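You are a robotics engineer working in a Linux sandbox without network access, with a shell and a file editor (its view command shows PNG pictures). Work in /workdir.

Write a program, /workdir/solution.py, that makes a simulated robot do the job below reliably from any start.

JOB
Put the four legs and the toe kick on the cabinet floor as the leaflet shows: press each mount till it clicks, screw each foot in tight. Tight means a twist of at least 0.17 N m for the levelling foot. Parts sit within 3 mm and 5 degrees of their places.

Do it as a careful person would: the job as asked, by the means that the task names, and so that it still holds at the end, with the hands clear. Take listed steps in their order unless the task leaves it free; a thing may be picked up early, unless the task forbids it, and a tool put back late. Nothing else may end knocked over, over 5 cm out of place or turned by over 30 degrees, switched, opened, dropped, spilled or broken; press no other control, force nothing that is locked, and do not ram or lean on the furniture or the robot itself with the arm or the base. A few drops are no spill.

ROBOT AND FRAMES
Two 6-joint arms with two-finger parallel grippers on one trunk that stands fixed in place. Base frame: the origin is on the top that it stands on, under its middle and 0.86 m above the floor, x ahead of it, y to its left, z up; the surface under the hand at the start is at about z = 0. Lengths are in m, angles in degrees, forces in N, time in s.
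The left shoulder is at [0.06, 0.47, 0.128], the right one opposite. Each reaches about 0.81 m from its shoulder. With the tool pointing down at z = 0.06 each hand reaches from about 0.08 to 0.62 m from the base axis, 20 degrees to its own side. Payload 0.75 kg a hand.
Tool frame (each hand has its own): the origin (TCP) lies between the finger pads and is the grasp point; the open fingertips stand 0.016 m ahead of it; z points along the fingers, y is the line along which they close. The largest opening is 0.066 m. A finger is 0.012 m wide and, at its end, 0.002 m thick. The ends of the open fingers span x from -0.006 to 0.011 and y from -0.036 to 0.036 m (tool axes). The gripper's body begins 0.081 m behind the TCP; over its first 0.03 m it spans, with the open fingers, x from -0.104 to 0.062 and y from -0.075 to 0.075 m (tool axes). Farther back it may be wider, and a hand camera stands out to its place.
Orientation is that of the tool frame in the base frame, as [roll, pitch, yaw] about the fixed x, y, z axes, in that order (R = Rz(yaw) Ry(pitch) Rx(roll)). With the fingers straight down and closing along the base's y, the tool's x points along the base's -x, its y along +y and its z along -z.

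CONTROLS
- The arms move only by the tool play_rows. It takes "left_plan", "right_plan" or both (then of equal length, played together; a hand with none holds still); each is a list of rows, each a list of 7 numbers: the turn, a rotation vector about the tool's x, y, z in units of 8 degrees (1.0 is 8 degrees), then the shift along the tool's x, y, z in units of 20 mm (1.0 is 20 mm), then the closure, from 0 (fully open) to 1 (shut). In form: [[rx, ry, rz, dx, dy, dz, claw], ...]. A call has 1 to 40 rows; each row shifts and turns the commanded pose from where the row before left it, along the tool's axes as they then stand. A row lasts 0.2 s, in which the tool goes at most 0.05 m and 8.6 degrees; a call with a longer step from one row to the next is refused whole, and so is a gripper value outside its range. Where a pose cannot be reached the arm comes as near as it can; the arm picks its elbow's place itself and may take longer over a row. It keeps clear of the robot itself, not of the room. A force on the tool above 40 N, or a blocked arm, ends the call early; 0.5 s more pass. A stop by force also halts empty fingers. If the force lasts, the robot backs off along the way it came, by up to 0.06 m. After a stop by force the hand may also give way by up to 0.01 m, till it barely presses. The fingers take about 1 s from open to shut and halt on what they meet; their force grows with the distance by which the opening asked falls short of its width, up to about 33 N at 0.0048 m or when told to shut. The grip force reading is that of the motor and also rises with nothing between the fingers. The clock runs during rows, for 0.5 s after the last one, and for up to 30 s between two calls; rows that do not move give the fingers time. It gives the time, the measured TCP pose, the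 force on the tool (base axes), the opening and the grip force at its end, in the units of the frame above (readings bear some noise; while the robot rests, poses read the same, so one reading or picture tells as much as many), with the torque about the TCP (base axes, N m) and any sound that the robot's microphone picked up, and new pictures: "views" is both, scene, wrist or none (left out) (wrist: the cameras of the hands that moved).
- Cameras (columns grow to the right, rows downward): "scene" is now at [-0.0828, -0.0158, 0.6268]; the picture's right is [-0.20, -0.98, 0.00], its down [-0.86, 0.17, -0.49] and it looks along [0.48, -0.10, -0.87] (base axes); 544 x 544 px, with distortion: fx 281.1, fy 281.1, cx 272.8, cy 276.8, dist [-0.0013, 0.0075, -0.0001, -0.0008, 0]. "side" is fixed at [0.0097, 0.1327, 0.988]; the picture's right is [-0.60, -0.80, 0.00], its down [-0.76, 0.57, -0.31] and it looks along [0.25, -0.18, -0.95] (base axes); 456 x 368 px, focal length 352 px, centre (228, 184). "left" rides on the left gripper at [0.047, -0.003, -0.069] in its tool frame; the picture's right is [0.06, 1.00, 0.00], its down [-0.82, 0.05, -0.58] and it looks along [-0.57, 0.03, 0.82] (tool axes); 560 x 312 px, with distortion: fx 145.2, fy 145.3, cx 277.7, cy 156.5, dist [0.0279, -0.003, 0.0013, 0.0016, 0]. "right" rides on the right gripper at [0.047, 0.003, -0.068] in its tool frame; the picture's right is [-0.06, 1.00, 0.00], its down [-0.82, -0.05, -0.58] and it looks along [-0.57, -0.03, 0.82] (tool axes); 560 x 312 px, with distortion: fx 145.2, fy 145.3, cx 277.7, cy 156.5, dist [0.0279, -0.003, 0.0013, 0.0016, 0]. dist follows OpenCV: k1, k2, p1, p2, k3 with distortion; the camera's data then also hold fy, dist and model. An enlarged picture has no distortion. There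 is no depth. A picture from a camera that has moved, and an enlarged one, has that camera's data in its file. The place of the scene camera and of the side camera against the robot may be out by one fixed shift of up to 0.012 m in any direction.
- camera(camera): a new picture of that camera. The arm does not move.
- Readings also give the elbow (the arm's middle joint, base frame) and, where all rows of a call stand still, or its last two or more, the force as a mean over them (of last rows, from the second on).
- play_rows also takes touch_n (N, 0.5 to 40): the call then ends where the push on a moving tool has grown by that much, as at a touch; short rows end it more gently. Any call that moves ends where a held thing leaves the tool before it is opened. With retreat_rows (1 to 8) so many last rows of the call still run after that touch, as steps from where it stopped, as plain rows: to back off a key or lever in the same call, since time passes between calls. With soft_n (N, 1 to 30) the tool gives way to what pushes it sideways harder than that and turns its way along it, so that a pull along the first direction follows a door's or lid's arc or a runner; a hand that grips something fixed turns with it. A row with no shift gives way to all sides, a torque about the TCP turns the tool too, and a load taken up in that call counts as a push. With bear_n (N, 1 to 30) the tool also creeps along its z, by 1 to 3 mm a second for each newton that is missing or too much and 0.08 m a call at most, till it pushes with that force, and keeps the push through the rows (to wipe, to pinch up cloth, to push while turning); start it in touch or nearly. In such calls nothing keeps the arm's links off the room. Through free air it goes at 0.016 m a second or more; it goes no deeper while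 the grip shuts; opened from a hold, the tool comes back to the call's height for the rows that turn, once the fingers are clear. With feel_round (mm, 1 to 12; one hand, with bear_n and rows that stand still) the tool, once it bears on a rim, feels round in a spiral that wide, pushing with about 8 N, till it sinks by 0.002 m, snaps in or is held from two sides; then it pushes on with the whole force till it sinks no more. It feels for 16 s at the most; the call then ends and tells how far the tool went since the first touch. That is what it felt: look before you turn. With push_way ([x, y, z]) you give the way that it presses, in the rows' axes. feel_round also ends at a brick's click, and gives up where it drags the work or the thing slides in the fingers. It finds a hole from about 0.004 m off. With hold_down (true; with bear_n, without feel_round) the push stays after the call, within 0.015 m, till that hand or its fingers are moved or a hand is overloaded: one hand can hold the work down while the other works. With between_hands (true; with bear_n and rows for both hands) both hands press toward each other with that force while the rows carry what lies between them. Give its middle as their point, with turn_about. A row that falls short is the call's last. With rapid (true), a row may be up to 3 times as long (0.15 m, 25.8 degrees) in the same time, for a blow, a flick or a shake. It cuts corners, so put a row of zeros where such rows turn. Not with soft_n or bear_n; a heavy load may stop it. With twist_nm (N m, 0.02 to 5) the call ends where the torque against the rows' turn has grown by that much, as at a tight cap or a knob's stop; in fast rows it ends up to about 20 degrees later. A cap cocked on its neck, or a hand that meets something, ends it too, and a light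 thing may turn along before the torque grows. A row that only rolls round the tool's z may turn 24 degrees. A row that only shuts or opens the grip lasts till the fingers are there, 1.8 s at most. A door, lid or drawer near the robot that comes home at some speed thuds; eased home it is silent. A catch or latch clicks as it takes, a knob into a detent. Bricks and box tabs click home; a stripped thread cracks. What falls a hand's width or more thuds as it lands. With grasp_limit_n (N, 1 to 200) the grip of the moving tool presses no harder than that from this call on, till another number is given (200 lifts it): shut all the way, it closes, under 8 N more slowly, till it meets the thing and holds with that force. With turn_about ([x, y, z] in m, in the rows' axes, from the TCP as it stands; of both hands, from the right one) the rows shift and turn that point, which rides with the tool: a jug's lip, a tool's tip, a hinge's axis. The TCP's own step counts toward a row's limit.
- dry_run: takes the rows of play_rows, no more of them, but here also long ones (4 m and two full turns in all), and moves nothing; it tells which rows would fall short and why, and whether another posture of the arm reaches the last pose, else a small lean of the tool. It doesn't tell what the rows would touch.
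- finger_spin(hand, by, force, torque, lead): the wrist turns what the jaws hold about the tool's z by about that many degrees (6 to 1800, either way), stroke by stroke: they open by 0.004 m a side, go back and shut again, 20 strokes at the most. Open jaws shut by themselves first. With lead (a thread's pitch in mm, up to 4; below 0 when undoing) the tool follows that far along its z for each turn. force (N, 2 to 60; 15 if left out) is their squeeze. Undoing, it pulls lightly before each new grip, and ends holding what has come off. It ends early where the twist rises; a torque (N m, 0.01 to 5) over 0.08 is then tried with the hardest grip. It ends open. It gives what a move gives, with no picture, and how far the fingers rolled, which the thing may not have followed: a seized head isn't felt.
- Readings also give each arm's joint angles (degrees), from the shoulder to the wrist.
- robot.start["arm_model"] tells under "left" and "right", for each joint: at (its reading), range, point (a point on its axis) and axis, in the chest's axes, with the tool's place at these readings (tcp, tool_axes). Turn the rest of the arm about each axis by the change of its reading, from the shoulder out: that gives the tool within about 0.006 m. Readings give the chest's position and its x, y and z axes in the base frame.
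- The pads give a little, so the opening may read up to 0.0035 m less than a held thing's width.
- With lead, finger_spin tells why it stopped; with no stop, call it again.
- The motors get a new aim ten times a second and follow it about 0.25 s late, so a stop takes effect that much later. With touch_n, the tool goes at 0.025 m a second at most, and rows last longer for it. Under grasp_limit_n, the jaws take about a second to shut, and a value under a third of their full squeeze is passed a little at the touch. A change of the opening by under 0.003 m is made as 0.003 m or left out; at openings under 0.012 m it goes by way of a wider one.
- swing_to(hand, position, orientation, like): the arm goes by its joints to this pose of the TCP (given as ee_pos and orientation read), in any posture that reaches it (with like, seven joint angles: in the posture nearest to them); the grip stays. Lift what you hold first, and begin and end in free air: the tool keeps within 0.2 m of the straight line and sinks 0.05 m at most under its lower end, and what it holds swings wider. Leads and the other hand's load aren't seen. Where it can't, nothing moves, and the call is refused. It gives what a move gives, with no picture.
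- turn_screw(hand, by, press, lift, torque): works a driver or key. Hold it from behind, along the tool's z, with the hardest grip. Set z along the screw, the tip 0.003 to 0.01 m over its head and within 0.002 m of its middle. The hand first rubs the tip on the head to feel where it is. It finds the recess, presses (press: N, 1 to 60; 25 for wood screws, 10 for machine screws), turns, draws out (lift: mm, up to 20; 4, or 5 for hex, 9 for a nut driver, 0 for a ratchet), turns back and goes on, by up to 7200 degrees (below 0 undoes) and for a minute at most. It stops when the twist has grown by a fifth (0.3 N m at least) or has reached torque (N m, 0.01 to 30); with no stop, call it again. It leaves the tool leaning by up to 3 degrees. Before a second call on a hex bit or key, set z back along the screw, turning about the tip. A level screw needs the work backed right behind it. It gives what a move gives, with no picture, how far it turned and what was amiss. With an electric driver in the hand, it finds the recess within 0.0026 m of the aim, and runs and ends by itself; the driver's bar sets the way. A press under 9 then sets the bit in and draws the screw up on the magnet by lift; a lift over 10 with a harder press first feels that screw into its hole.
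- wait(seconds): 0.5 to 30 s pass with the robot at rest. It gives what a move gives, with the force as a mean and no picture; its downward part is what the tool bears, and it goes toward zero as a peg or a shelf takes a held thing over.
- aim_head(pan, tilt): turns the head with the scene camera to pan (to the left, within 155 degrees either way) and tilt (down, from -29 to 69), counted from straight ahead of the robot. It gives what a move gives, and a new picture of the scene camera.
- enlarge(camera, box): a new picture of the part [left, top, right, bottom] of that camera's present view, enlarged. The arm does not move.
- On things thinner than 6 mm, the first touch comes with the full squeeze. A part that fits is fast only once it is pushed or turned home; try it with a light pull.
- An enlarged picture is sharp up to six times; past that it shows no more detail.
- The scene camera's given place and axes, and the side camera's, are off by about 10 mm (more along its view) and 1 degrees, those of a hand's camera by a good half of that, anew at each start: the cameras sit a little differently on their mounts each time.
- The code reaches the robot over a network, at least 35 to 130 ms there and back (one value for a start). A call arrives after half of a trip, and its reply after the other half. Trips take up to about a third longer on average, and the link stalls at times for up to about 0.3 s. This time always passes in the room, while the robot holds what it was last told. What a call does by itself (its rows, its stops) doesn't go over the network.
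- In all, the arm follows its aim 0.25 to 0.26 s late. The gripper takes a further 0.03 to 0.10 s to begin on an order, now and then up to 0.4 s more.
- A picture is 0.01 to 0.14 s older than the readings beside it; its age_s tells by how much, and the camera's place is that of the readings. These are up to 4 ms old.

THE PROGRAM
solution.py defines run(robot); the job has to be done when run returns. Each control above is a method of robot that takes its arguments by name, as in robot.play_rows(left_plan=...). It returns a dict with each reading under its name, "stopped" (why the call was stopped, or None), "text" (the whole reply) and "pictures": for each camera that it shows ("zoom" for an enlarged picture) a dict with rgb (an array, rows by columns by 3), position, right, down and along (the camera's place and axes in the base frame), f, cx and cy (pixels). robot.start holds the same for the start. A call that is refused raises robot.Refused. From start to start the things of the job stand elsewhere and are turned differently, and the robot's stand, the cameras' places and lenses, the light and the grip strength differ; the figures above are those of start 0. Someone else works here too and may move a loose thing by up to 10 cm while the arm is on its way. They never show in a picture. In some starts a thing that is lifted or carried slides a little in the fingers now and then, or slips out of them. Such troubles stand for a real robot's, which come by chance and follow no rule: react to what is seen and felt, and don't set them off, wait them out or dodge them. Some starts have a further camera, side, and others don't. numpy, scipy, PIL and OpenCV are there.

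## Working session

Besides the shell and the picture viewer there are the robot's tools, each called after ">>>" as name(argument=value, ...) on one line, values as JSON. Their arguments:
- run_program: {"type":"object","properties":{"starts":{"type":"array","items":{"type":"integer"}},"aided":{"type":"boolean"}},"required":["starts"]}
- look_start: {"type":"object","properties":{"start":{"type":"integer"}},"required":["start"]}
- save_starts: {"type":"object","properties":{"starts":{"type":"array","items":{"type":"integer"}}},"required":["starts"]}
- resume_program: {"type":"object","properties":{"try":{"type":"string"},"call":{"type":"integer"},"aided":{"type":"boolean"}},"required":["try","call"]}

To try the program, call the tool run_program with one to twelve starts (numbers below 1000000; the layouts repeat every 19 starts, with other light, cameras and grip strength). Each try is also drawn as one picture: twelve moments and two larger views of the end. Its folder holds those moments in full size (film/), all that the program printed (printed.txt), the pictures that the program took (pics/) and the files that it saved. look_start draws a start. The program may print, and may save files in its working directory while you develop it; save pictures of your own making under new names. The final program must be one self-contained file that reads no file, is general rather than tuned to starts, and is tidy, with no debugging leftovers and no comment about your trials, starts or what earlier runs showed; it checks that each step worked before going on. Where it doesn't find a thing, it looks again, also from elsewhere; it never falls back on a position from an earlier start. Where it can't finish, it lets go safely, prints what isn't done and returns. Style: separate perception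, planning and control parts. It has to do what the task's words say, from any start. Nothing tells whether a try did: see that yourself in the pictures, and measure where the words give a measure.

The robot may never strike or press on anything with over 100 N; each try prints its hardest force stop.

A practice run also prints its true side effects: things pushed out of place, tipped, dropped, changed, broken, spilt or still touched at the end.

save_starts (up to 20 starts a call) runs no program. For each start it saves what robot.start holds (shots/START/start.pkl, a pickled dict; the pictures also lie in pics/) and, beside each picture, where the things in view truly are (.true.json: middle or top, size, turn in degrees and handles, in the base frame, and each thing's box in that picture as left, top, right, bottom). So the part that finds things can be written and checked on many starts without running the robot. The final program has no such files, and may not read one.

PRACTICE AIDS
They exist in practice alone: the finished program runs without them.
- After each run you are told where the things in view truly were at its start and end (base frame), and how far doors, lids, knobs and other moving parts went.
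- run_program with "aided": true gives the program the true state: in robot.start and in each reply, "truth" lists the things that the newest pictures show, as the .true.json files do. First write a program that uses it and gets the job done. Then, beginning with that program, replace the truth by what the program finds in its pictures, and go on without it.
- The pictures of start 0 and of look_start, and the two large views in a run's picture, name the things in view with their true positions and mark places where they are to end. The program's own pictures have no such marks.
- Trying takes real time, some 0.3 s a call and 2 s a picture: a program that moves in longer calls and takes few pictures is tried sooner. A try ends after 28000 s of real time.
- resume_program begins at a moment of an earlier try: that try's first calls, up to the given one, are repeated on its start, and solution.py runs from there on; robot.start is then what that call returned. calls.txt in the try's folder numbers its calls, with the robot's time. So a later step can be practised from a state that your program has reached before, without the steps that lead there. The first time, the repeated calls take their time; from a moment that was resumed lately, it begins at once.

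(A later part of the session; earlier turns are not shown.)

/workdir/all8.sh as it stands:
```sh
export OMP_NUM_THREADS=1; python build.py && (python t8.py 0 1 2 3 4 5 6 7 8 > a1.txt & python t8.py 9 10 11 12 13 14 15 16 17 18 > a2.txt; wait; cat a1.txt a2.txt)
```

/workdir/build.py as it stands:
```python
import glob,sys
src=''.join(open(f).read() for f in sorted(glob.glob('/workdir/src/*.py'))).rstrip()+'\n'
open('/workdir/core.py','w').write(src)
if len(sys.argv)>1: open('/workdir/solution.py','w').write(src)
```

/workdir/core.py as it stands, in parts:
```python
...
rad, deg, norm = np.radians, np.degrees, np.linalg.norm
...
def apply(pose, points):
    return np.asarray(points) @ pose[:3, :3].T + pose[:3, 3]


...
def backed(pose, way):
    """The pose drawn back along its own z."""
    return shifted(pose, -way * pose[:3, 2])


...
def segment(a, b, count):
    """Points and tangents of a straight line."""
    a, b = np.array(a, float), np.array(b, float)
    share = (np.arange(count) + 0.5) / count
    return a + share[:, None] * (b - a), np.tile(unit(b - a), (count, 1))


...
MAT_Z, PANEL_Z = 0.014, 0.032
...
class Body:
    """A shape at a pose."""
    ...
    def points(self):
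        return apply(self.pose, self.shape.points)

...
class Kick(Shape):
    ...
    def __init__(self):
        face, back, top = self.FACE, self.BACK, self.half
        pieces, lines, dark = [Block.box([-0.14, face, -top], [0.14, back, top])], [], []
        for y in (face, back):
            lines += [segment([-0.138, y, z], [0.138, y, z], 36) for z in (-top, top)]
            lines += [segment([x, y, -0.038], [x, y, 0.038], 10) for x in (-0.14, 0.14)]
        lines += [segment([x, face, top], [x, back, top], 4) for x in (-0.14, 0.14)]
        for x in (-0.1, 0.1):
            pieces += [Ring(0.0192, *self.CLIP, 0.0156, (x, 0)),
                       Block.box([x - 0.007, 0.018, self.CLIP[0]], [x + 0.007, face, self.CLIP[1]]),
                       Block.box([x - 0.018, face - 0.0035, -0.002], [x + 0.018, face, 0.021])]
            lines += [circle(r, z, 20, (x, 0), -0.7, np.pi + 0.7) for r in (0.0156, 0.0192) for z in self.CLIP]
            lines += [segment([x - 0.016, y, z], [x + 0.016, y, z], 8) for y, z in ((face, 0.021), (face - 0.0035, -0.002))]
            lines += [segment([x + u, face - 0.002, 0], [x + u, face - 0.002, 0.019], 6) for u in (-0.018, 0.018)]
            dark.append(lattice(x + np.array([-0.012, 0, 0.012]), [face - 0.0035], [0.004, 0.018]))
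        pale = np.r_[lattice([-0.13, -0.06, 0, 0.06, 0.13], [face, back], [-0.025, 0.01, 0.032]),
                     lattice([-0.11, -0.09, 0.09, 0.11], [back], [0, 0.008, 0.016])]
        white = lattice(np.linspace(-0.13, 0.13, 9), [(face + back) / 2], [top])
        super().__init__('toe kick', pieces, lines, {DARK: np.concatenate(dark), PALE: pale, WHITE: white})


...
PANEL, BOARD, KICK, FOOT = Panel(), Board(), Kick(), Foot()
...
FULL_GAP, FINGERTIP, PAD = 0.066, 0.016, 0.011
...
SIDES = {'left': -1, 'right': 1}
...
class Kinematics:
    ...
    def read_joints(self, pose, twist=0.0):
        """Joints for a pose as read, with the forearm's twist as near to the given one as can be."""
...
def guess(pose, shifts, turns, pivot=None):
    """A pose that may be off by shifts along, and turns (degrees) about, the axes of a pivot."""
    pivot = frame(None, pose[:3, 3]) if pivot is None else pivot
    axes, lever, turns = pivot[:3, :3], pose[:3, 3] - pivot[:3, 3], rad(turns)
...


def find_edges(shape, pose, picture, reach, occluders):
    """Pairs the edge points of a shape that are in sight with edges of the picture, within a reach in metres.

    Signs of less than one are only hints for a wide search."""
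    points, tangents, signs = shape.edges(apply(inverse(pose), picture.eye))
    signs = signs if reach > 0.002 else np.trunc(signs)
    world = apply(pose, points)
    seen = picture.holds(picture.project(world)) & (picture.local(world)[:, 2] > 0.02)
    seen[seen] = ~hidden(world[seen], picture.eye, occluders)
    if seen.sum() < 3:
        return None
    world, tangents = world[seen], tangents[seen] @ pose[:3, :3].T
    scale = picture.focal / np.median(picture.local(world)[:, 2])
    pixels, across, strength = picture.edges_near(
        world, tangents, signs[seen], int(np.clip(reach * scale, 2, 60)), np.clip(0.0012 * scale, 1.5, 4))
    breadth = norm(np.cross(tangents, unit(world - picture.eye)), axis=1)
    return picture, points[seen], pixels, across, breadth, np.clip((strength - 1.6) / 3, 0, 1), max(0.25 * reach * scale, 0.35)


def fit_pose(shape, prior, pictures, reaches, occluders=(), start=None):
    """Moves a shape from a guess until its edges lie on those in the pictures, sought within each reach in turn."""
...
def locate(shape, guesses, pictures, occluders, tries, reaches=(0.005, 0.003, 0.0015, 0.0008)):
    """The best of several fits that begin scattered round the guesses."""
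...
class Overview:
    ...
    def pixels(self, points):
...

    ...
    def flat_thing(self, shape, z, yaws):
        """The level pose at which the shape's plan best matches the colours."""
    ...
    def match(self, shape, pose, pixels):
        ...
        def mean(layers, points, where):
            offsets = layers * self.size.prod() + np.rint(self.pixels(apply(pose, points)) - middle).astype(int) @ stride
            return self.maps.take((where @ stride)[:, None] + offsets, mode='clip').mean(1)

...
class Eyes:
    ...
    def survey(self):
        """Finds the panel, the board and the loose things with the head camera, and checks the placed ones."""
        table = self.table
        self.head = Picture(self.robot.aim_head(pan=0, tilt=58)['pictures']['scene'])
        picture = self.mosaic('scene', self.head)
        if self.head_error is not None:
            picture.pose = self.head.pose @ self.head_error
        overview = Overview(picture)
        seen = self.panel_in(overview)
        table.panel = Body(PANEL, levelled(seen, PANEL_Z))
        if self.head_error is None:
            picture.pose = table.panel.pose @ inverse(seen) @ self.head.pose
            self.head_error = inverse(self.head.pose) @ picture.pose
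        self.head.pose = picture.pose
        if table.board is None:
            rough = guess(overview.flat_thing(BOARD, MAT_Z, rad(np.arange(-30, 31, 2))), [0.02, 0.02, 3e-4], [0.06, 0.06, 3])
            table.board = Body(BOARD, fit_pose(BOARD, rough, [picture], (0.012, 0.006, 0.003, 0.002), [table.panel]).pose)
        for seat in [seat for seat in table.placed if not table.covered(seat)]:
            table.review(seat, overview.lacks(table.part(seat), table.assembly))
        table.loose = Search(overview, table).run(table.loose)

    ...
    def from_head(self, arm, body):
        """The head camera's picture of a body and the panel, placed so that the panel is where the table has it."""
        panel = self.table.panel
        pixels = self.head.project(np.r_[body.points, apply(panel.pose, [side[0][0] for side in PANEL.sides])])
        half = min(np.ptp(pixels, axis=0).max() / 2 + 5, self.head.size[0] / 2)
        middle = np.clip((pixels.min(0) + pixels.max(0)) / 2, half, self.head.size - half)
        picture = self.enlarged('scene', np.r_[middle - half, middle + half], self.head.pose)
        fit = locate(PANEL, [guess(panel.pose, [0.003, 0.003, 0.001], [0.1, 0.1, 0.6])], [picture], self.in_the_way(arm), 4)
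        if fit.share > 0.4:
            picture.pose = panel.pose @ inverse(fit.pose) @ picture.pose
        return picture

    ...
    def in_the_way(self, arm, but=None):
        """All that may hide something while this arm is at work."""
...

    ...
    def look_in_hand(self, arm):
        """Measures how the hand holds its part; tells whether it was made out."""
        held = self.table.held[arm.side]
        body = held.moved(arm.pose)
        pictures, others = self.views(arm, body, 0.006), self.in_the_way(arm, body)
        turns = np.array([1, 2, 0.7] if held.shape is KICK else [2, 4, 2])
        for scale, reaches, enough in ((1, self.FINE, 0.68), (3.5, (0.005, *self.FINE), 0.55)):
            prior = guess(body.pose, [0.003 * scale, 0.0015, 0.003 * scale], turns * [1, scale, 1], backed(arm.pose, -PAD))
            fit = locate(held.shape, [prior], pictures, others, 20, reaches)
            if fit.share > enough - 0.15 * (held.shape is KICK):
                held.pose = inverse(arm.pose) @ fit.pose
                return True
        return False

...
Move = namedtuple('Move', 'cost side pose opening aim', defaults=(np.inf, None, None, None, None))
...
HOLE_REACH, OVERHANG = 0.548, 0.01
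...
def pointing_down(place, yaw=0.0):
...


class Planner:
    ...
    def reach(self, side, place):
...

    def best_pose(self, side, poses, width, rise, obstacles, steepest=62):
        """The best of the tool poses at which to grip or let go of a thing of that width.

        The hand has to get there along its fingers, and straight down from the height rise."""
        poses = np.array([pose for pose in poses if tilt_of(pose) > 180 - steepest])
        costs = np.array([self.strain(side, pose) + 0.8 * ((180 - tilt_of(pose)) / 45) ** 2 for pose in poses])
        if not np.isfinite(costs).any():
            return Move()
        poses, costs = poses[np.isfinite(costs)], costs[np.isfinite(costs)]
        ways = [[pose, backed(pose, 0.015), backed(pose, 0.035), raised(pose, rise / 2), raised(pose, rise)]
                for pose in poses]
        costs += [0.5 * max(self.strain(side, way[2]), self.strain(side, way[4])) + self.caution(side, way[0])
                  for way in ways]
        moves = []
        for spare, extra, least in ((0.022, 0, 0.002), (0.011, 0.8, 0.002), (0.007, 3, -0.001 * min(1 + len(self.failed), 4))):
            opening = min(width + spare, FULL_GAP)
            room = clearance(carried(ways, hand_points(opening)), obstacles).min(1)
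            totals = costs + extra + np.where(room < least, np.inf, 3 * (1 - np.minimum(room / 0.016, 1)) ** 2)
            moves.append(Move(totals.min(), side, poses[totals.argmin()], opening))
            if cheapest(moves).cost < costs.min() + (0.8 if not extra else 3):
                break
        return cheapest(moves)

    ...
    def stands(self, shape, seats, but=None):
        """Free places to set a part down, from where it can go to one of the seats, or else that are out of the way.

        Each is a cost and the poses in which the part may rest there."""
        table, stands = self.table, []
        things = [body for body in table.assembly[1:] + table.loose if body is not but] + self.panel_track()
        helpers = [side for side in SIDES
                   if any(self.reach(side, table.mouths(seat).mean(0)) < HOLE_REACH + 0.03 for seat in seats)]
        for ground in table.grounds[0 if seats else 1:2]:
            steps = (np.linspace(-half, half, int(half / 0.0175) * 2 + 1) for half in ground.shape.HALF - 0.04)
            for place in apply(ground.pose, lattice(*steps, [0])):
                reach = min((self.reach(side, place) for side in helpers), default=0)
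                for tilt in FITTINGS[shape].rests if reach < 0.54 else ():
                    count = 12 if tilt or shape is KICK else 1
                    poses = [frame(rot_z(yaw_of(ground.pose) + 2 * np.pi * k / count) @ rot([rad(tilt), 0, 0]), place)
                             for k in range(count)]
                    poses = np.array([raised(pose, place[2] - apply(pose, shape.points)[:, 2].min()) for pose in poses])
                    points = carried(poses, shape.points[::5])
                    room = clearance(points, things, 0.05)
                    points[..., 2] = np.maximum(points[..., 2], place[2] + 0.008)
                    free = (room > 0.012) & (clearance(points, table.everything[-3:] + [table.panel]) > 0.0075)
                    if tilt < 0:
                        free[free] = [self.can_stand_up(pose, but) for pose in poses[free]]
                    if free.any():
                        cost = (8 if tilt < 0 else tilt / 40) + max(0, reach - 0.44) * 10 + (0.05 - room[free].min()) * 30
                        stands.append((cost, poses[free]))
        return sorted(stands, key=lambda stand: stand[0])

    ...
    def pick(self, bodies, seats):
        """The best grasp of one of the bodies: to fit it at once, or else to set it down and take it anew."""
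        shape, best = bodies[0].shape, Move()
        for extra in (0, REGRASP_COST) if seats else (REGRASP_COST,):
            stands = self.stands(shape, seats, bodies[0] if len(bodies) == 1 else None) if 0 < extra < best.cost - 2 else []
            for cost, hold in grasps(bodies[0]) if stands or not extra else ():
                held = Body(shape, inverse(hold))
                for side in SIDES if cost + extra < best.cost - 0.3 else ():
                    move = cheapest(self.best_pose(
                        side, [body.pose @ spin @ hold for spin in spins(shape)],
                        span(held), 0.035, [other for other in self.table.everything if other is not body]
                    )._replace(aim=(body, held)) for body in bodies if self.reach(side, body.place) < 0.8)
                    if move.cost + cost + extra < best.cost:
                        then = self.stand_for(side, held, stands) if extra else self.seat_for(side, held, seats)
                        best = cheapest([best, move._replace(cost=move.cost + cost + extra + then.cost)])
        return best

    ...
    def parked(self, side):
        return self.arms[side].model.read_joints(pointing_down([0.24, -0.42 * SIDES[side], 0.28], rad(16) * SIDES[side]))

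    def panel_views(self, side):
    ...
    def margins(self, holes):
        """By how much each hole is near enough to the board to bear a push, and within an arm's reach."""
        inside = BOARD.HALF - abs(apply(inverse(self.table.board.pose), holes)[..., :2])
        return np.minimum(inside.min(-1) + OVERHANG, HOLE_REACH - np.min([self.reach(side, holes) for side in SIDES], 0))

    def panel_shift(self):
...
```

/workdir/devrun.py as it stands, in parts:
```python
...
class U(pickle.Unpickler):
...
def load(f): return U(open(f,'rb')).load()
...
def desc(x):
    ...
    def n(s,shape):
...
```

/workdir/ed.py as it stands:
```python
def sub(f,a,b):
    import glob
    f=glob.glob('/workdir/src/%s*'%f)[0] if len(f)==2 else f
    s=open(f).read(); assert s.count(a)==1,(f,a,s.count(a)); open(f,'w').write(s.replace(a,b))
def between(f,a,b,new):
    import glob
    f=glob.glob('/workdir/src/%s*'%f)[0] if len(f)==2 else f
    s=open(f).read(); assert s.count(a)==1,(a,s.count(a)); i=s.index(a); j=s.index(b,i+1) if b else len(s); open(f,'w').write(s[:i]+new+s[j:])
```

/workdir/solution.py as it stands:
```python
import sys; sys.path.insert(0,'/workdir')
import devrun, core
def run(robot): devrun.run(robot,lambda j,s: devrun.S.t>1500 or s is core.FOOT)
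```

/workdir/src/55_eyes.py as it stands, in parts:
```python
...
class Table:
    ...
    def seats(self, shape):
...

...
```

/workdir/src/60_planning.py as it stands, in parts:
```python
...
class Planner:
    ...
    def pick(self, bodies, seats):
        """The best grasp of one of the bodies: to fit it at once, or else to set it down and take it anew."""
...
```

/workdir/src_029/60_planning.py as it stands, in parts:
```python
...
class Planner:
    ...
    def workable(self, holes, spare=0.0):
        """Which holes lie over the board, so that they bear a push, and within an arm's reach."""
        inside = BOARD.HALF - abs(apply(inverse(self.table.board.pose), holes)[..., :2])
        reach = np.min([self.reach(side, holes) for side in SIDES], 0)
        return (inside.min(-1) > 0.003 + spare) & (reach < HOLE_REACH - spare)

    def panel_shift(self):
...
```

```bash
cd /workdir && export OMP_NUM_THREADS=1; cat > e20.py <<'E'
from ed import *
sub('20','''            lines += [segment([x - 0.016, y, z], [x + 0.016, y, z], 8) for y, z in ((face, 0.021), (face - 0.0035, -0.002))]
''','''            lines += [segment([x - 0.016, y, z], [x + 0.016, y, z], 8)
                      for y, z in ((face, 0.021), (face - 0.0035, -0.002))]
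''')
sub('40','''    return picture, points[seen], pixels, across, breadth, np.clip((strength - 1.6) / 3, 0, 1), max(0.25 * reach * scale, 0.35)
''','''    weight, sigma = np.clip((strength - 1.6) / 3, 0, 1), max(0.25 * reach * scale, 0.35)
    return picture, points[seen], pixels, across, breadth, weight, sigma
''')
sub('50','''            offsets = layers * self.size.prod() + np.rint(self.pixels(apply(pose, points)) - middle).astype(int) @ stride
''','''            steps = np.rint(self.pixels(apply(pose, points)) - middle).astype(int)
            offsets = layers * self.size.prod() + steps @ stride
''')
sub('55','''            rough = guess(overview.flat_thing(BOARD, MAT_Z, rad(np.arange(-30, 31, 2))), [0.02, 0.02, 3e-4], [0.06, 0.06, 3])
            table.board = Body(BOARD, fit_pose(BOARD, rough, [picture], (0.012, 0.006, 0.003, 0.002), [table.panel]).pose)
''','''            rough = overview.flat_thing(BOARD, MAT_Z, rad(np.arange(-30, 31, 2)))
            fit = fit_pose(BOARD, guess(rough, [0.02, 0.02, 3e-4], [0.06, 0.06, 3]), [picture],
                           (0.012, 0.006, 0.003, 0.002), [table.panel])
            table.board = Body(BOARD, fit.pose)
''')
sub('55','''        fit = locate(PANEL, [guess(panel.pose, [0.003, 0.003, 0.001], [0.1, 0.1, 0.6])], [picture], self.in_the_way(arm), 4)
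''','''        prior = guess(panel.pose, [0.003, 0.003, 0.001], [0.1, 0.1, 0.6])
        fit = locate(PANEL, [prior], [picture], self.in_the_way(arm), 4)
''')
sub('55','''            prior = guess(body.pose, [0.003 * scale, 0.0015, 0.003 * scale], turns * [1, scale, 1], backed(arm.pose, -PAD))
''','''            prior = guess(body.pose, [0.003 * scale, 0.0015, 0.003 * scale], turns * [1, scale, 1],
                          backed(arm.pose, -PAD))
''')
sub('60','''        moves = []
        for spare, extra, least in ((0.022, 0, 0.002), (0.011, 0.8, 0.002), (0.007, 3, -0.001 * min(1 + len(self.failed), 4))):
''','''        moves, tightest = [], -0.001 * min(1 + len(self.failed), 4)
        for spare, extra, least in ((0.022, 0, 0.002), (0.011, 0.8, 0.002), (0.007, 3, tightest)):
''')
sub('60','''                        cost = (8 if tilt < 0 else tilt / 40) + max(0, reach - 0.44) * 10 + (0.05 - room[free].min()) * 30
                        stands.append((cost, poses[free]))
''','''                        cost = max(0, reach - 0.44) * 10 + (0.05 - room[free].min()) * 30
                        stands.append((cost + (8 if tilt < 0 else tilt / 40), poses[free]))
''')
sub('60','''        shape, best = bodies[0].shape, Move()
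''','''        shape, best, only = bodies[0].shape, Move(), bodies[0] if len(bodies) == 1 else None
''')
sub('60',"self.stands(shape, seats, bodies[0] if len(bodies) == 1 else None)","self.stands(shape, seats, only)")
sub('60','''        return self.arms[side].model.read_joints(pointing_down([0.24, -0.42 * SIDES[side], 0.28], rad(16) * SIDES[side]))
''','''        sign = SIDES[side]
        return self.arms[side].model.read_joints(pointing_down([0.24, -0.42 * sign, 0.28], rad(16) * sign))
''')
sub('60','''        return np.minimum(inside.min(-1) + OVERHANG, HOLE_REACH - np.min([self.reach(side, holes) for side in SIDES], 0))
''','''        reach = np.min([self.reach(side, holes) for side in SIDES], 0)
        return np.minimum(inside.min(-1) + OVERHANG, HOLE_REACH - reach)
''')
E
python e20.py && python build.py && grep -c '.\{121,\}' core.py; python -m pyflakes core.py 2>&1 | head; 
sed -i 's/        h=s.job.table.held.get(s.side)\n//' t11.py
(python t11.py 0 1 2 3 4 5 6 7 8 9 > a1.txt 2>&1 & python t11.py 10 11 12 13 14 15 16 17 18 > a2.txt 2>&1; wait; cat a1.txt a2.txt | grep -v views | sed 's/([0-9.]*s)//g' | awk '/cpu/{print; next} {n=gsub(/DOWN/,"DOWN"); s=gsub(/SHIFT/,"SHIFT"); printf "downs %d shifts %d", n, s}')
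```

```text
0
python3.13: No module named pyflakes
downs 1 shifts 0   cpu 77 move 397 [] 
downs 0 shifts 1   cpu 33 move 407 [] 
downs 0 shifts 0   cpu 37 move 384 [] 
downs 1 shifts 0   cpu 48 move 376 [] 
downs 0 shifts 0   cpu 42 move 374 [] 
downs 0 shifts 0   cpu 24 move 363 [] 
downs 0 shifts 0   cpu 45 move 416 [] 
downs 0 shifts 0   cpu 30 move 363 [] 
downs 0 shifts 0   cpu 32 move 368 [] 
downs 4 shifts 1   cpu 109 move 545 [] 
downs 2 shifts 0   cpu 103 move 455 [] 
downs 0 shifts 0   cpu 32 move 364 [] 
downs 0 shifts 0   cpu 33 move 373 [] 
downs 1 shifts 0   cpu 82 move 406 [] 
downs 0 shifts 0   cpu 33 move 353 [] 
downs 1 shifts 0   cpu 61 move 411 [] 
downs 0 shifts 0   cpu 33 move 383 [] 
downs 2 shifts 1   cpu 56 move 445 [] 
downs 1 shifts 1   cpu 62 move 434 [] 
```

```bash
cd /workdir && export OMP_NUM_THREADS=1; sh all8.sh | cut -c1-110; python - <<'E'
import devrun
from devrun import *
new=load('runs/045_start48/ck/0654.pkl')['job']
for f in ('runs/039_start94/ck/0489.pkl','runs/034_start25/ck/0445.pkl'):
    j=load(f)['job']
    print(f,[set(vars(a))-set(vars(b)) for a,b in ((new,j),(new.table,j.table),(new.planner,j.planner),(new.eyes,j.eyes),(new.arms['left'],j.arms['left']))])
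    t0=time.process_time(); K=[b for b in j.table.loose if b.shape is KICK]; print([desc(b) for b in K], desc(j.planner.pick(K,j.table.seats(KICK))) if K else '')
E
```

```text
0 t 24.4 13 minq 0.65 panel share 0.97
1 t 25.5 13 minq 0.60 panel share 0.97
2 t 25.6 13 minq 0.59 panel share 0.97
3 t 28.7 13 minq 0.48 panel share 0.97
4 t 28.7 13 minq 0.55 panel share 0.97
5 t 29.2 13 minq 0.63 panel share 0.96
6 t 30.0 13 minq 0.36 panel share 0.98
     foot q 0.36 [0.506, -0.282, 0.017] 50 [-14.   5.  13.] dtilt 2
7 t 23.6 13 minq 0.62 panel share 0.93
8 t 31.8 13 minq 0.52 panel share 0.97
9 t 32.6 13 minq 0.49 panel share 0.98
     tube q 0.49 [0.584, 0.24, 0.042] 41 [-13.  -3.   9.] dtilt 8
10 t 27.8 13 minq 0.48 panel share 0.96
11 t 24.9 13 minq 0.60 panel share 0.97
12 t 29.0 13 minq 0.55 panel share 0.98
     foot q 0.55 [0.512, -0.252, 0.022] 67 [-7.  1.  7.] dtilt -3
13 t 37.0 13 minq 0.39 panel share 0.97
     tube q 0.53 [0.119, -0.254, 0.015] 90 [-3.  3.  6.] dtilt 9
     foot q 0.39 [0.419, 0.207, 0.032] 0 [ 2.  0. -2.] dtilt 1
14 t 29.0 13 minq 0.56 panel share 0.97
15 t 31.6 13 minq 0.51 panel share 0.98
16 t 29.0 13 minq 0.51 panel share 0.98
     mount q 0.58 [0.22, 0.36, 0.024] 38 [-3. -6.  6.] dtilt -7
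17 t 27.5 13 minq 0.58 panel share 0.96
18 t 24.1 13 minq 0.58 panel share 0.97
runs/039_start94/ck/0489.pkl [set(), set(), set(), set(), set()]
['toe kick@[624. 118.  16.]/42°'] Move(inf None None None None)
runs/034_start25/ck/0445.pkl [set(), set(), set(), set(), set()]
['toe kick@[516.  68.  56.]/1°'] Move(6.1 left [479.   71.8  91.9]/10°/87 34 [toe kick@[516.  68.  56.]/1° toe kick@[ 4. 37. 37.]/169°])
```

>>> resume_program(try="039_start94", call=489, aided=true)

```text
start 94: the program ran to its end; ended at 739 s after 86 calls; force stops 0; side effects: none; picture: runs/046_start94/film.png
truly, at the start (base frame, m): cabinet floor panel middle [0.338, 0.07, 0.023], turned -89.0 degrees; leg tube middle [0.348, 0.297, 0.054], turned 174.0 degrees; leg tube middle [0.361, -0.127, 0.054], turned -89.0 degrees; leg tube middle [0.398, 0.337, 0.054], turned 86.0 degrees; leg tube middle [0.385, -0.178, 0.054], turned 123.0 degrees; toe kick middle [0.51, 0.073, 0.054], turned -89.0 degrees; leg mount middle [0.247, 0.265, 0.035], turned -89.0 degrees; levelling foot middle [0.463, 0.269, 0.032], turned -89.0 degrees; leg mount middle [0.183, -0.118, 0.025], turned 50.0 degrees; levelling foot middle [0.538, -0.114, 0.03], turned 101.0 degrees; leg mount middle [0.267, 0.349, 0.036], turned -97.0 degrees; levelling foot middle [0.512, 0.357, 0.033], turned -81.0 degrees; leg mount middle [0.308, -0.189, 0.035], turned -89.0 degrees; levelling foot middle [0.524, -0.185, 0.032], turned -89.0 degrees; plinth legs kit board middle [0.382, 0.071, 0.018], turned -89.0 degrees; cup hinge middle [0.62, 0.435, 0.022], turned -95.0 degrees
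truly, at the end (base frame, m): cabinet floor panel middle [0.327, 0.053, 0.023], turned -84.0 degrees; leg tube middle [0.361, 0.157, 0.078], turned 161.0 degrees; leg tube middle [0.383, -0.042, 0.078], turned -98.0 degrees; leg tube middle [0.237, 0.143, 0.078], turned 41.0 degrees; leg tube middle [0.259, -0.056, 0.078], turned 146.0 degrees; toe kick middle [0.386, 0.059, 0.072], turned -84.0 degrees; leg mount middle [0.237, 0.143, 0.041], turned -97.0 degrees; levelling foot middle [0.463, 0.269, 0.032], turned -89.0 degrees; leg mount middle [0.383, -0.042, 0.041], turned -82.0 degrees; levelling foot middle [0.538, -0.114, 0.03], turned 101.0 degrees; leg mount middle [0.361, 0.157, 0.041], turned -103.0 degrees; levelling foot middle [0.512, 0.357, 0.033], turned -78.0 degrees; leg mount middle [0.259, -0.056, 0.041], turned -80.0 degrees; levelling foot middle [0.524, -0.185, 0.032], turned -89.0 degrees; bored cabinet door middle [0.375, 0.65, 0.01], turned -90.0 degrees
Trouble: the toe kick is not where it seemed to be.
dev stop
```

```bash
cd /workdir; r=$(ls -d runs/04[6-9]_start94 | tail -1); grep -v -E "^ *[0-9]+ +[0-9.]+ +\. [lr] |lacks|SEAT|panel share|foot@|relax|withdraw|grip |approach|tube share" $r/log.txt | cut -c1-170 | head -60
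```

```text
 497  604.5 resumed from /workdir/runs/042_start94/log.txt [array([ 3.4, -3.1,  2.7]), array([1.9, 0.5, 5.6])]
 497  604.5 take_stock toe kick 
 506  605.8   SEARCH cpu 25.2 panel [317.7  75.3  32. ]/179°/-84 TRUE [327.  53.  23.] tilt 0 yaw -84.0 err [-9.3 22.3  0. ]
 506  605.8       toe kick@[568. 112.  26.]/44° q 0.51 TRUE [492.  71.  35.] tilt 48 yaw -87.0 err [66.2 39.3  1.1]
 506  605.8 == STEP toe kick home 8 placed 8
 506  605.8 pick [toe kick@[568. 112.  26.]/44°] [toe kick0] 
 506  605.8     plan pick Move(inf None None None None) cpu 6.0
 506  605.8   !! TROUBLE the toe kick is not where it seemed to be
 506  605.8 back_off 
 506  605.8 take_stock toe kick 
 515  637.9   SEARCH cpu 42.1 panel [317.7  75.3  32. ]/179°/-84 TRUE [327.  53.  23.] tilt 0 yaw -84.0 err [-9.3 22.3  0. ]
 515  637.9       toe kick@[476.  92.  21.]/48° q 0.65 TRUE [492.  71.  35.] tilt 48 yaw -87.0 err [-6.  21.4 -3.6]
 515  637.9 == STEP toe kick home 8 placed 8
 515  637.9 pick [toe kick@[476.  92.  21.]/48°] [toe kick0] 
 515  637.9     plan pick Move(3.3 left [473.3  94.   72.7]/49°/84 34 [toe kick@[476.  92.  21.]/48° toe kick@[  4. -37.  37.]/169°]) cpu 0.1
 518  675.4     LOC at_loose toe kick share 0.69/145 at [473.7  91.4  23.1] tilt 48.5 d [-2.7 -0.6  2.5] 0.9° cpu 0.6 TRUE [492.  71.  35.] tilt 48 yaw -87.0 err [-8.7 20
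 518  675.4     plan pick Move(2.8 left [470.6  94.1  75.2]/49°/83 34 [toe kick@[474.  91.  23.]/48° toe kick@[  4. -37.  37.]/169°]) cpu 0.1
 521  678.1     LOC at_loose toe kick share 0.67/109 at [471.1  91.7  24.7] tilt 48.9 d [-2.6  0.3  1.6] 1.2° cpu 0.7 TRUE [492.  71.  35.] tilt 48 yaw -87.0 err [-11.3  
 521  678.1   close_in left [468.   94.4  76.8]/49°/83 
 527  685.6   work_loose left toe kick@[472.  91.  24.]/48° 
 531  688.6     LOC in_hand toe kick share 0.75/105 at [471.5  93.9  78.2] tilt 48.3 d [0.3 0.2 0.1] 0.7° cpu 0.4 TRUE [491.  74.  89.] tilt 48 yaw -86.0 err [-9.9 20.5 -
 531  688.6 == STEP toe kick home 8 placed 8
 531  688.6 deliver left [toe kick0] 
 531  688.6     plan put Move(0.4 left [399.   84.4 108.6]/9°/95 34 toe kick0) cpu 0.0
 531  688.6   insert left Move(0.4 left [399.   84.4 108.6]/9°/95 34 toe kick0) 
 531  688.6     line_up left toe kick0 [399.   84.4 108.6]/9°/95 
 539  692.6         LOC in_hand toe kick share 0.85/224 at [362.7  80.4 146.8] tilt 2.0 d [ 0.2 -0.8 -0.7] 1.4° cpu 0.2 TRUE [387.  59. 148.] tilt 2 yaw -84.0 err [-9.8 2
 542  695.5         LOC in_hand toe kick share 0.89/230 at [361.3  80.4 120.2] tilt 1.0 d [-0.3  0.1 -6.5] 0.8° cpu 0.4 TRUE [385.  60. 121.] tilt 2 yaw -84.0 err [-9.2 2
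 545  699.3     wriggle [399.   87.1 152.2]/11°/95 
 546  707.8     press [399.   87.1 115.2]/11°/95 10  None 
 567  726.7       LOC in_hand toe kick share 0.87/167 at [362.7  79.8  71.6] tilt 0.8 d [ 0.4 -0.   0.2] 0.4° cpu 0.2 TRUE [387.  59.  72.] tilt 1 yaw -84.0 err [-9.8 22.
 567  726.7     let_go left 0.034 
 570  731.3     check_seat left toe kick0 
 573  731.3         LOC at_placed toe kick share 0.86/206 at [362.6  78.1  70.3] tilt 1.3 d [ 1.2 -0.2 -1.4] 1.2° cpu 0.2 TRUE [386.  59.  72.] tilt 0 yaw -84.0 err [-9. 
 573  731.3 take_stock foot 
 583  737.7   SEARCH cpu 0.2 panel [317.7  75.4  32. ]/179°/-84 TRUE [327.  53.  23.] tilt 0 yaw -84.0 err [-9.3 22.4  0. ]
 583  737.7 == STEP foot home 9 placed 9
 583  737.7 END cpu 91
```

```bash
cd /workdir && python build.py x && cp -r src src_047 && cp solution.py solution_047.py && head -24 solution.py && grep -n -E "open\(|pickle|imwrite|truth|/workdir|start ?[0-9]|TODO|debug" solution.py; grep -n "print(" solution.py; python - <<'E'
import ast,re
s=open('/workdir/solution.py').read(); t=ast.parse(s)
names=[n.name for n in ast.walk(t) if isinstance(n,(ast.FunctionDef,ast.ClassDef))]+[x.id for n in t.body if isinstance(n,ast.Assign) for tg in n.targets for x in ast.walk(tg) if isinstance(x,ast.Name)]
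print('unused:',[n for n in names if len(re.findall(r'\b%s\b'%n,s))<2])
E
```

```text
"""Fits four legs and the toe kick to the cabinet floor, as the leaflet shows."""
from collections import Counter, namedtuple
from contextlib import suppress

import cv2
import numpy as np
from scipy.optimize import least_squares
from scipy.spatial.transform import Rotation

# ----------------------------------------------------------------------------
# Geometry
# ----------------------------------------------------------------------------

rad, deg, norm = np.radians, np.degrees, np.linalg.norm
UP = np.array([0.0, 0.0, 1.0])


def rot(vector):
    return Rotation.from_rotvec(vector).as_matrix()


def rotvec(matrix):
    return Rotation.from_matrix(matrix[:3, :3]).as_rotvec()

1973:            print(f'{shape.name}: ' + (f'{left} not fitted' if left else 'done'))
1989:                print(f'Trouble: {trouble}.')
2389:                print(f'The {arm.side} hand is not clear: {trouble}.')
unused: []
```

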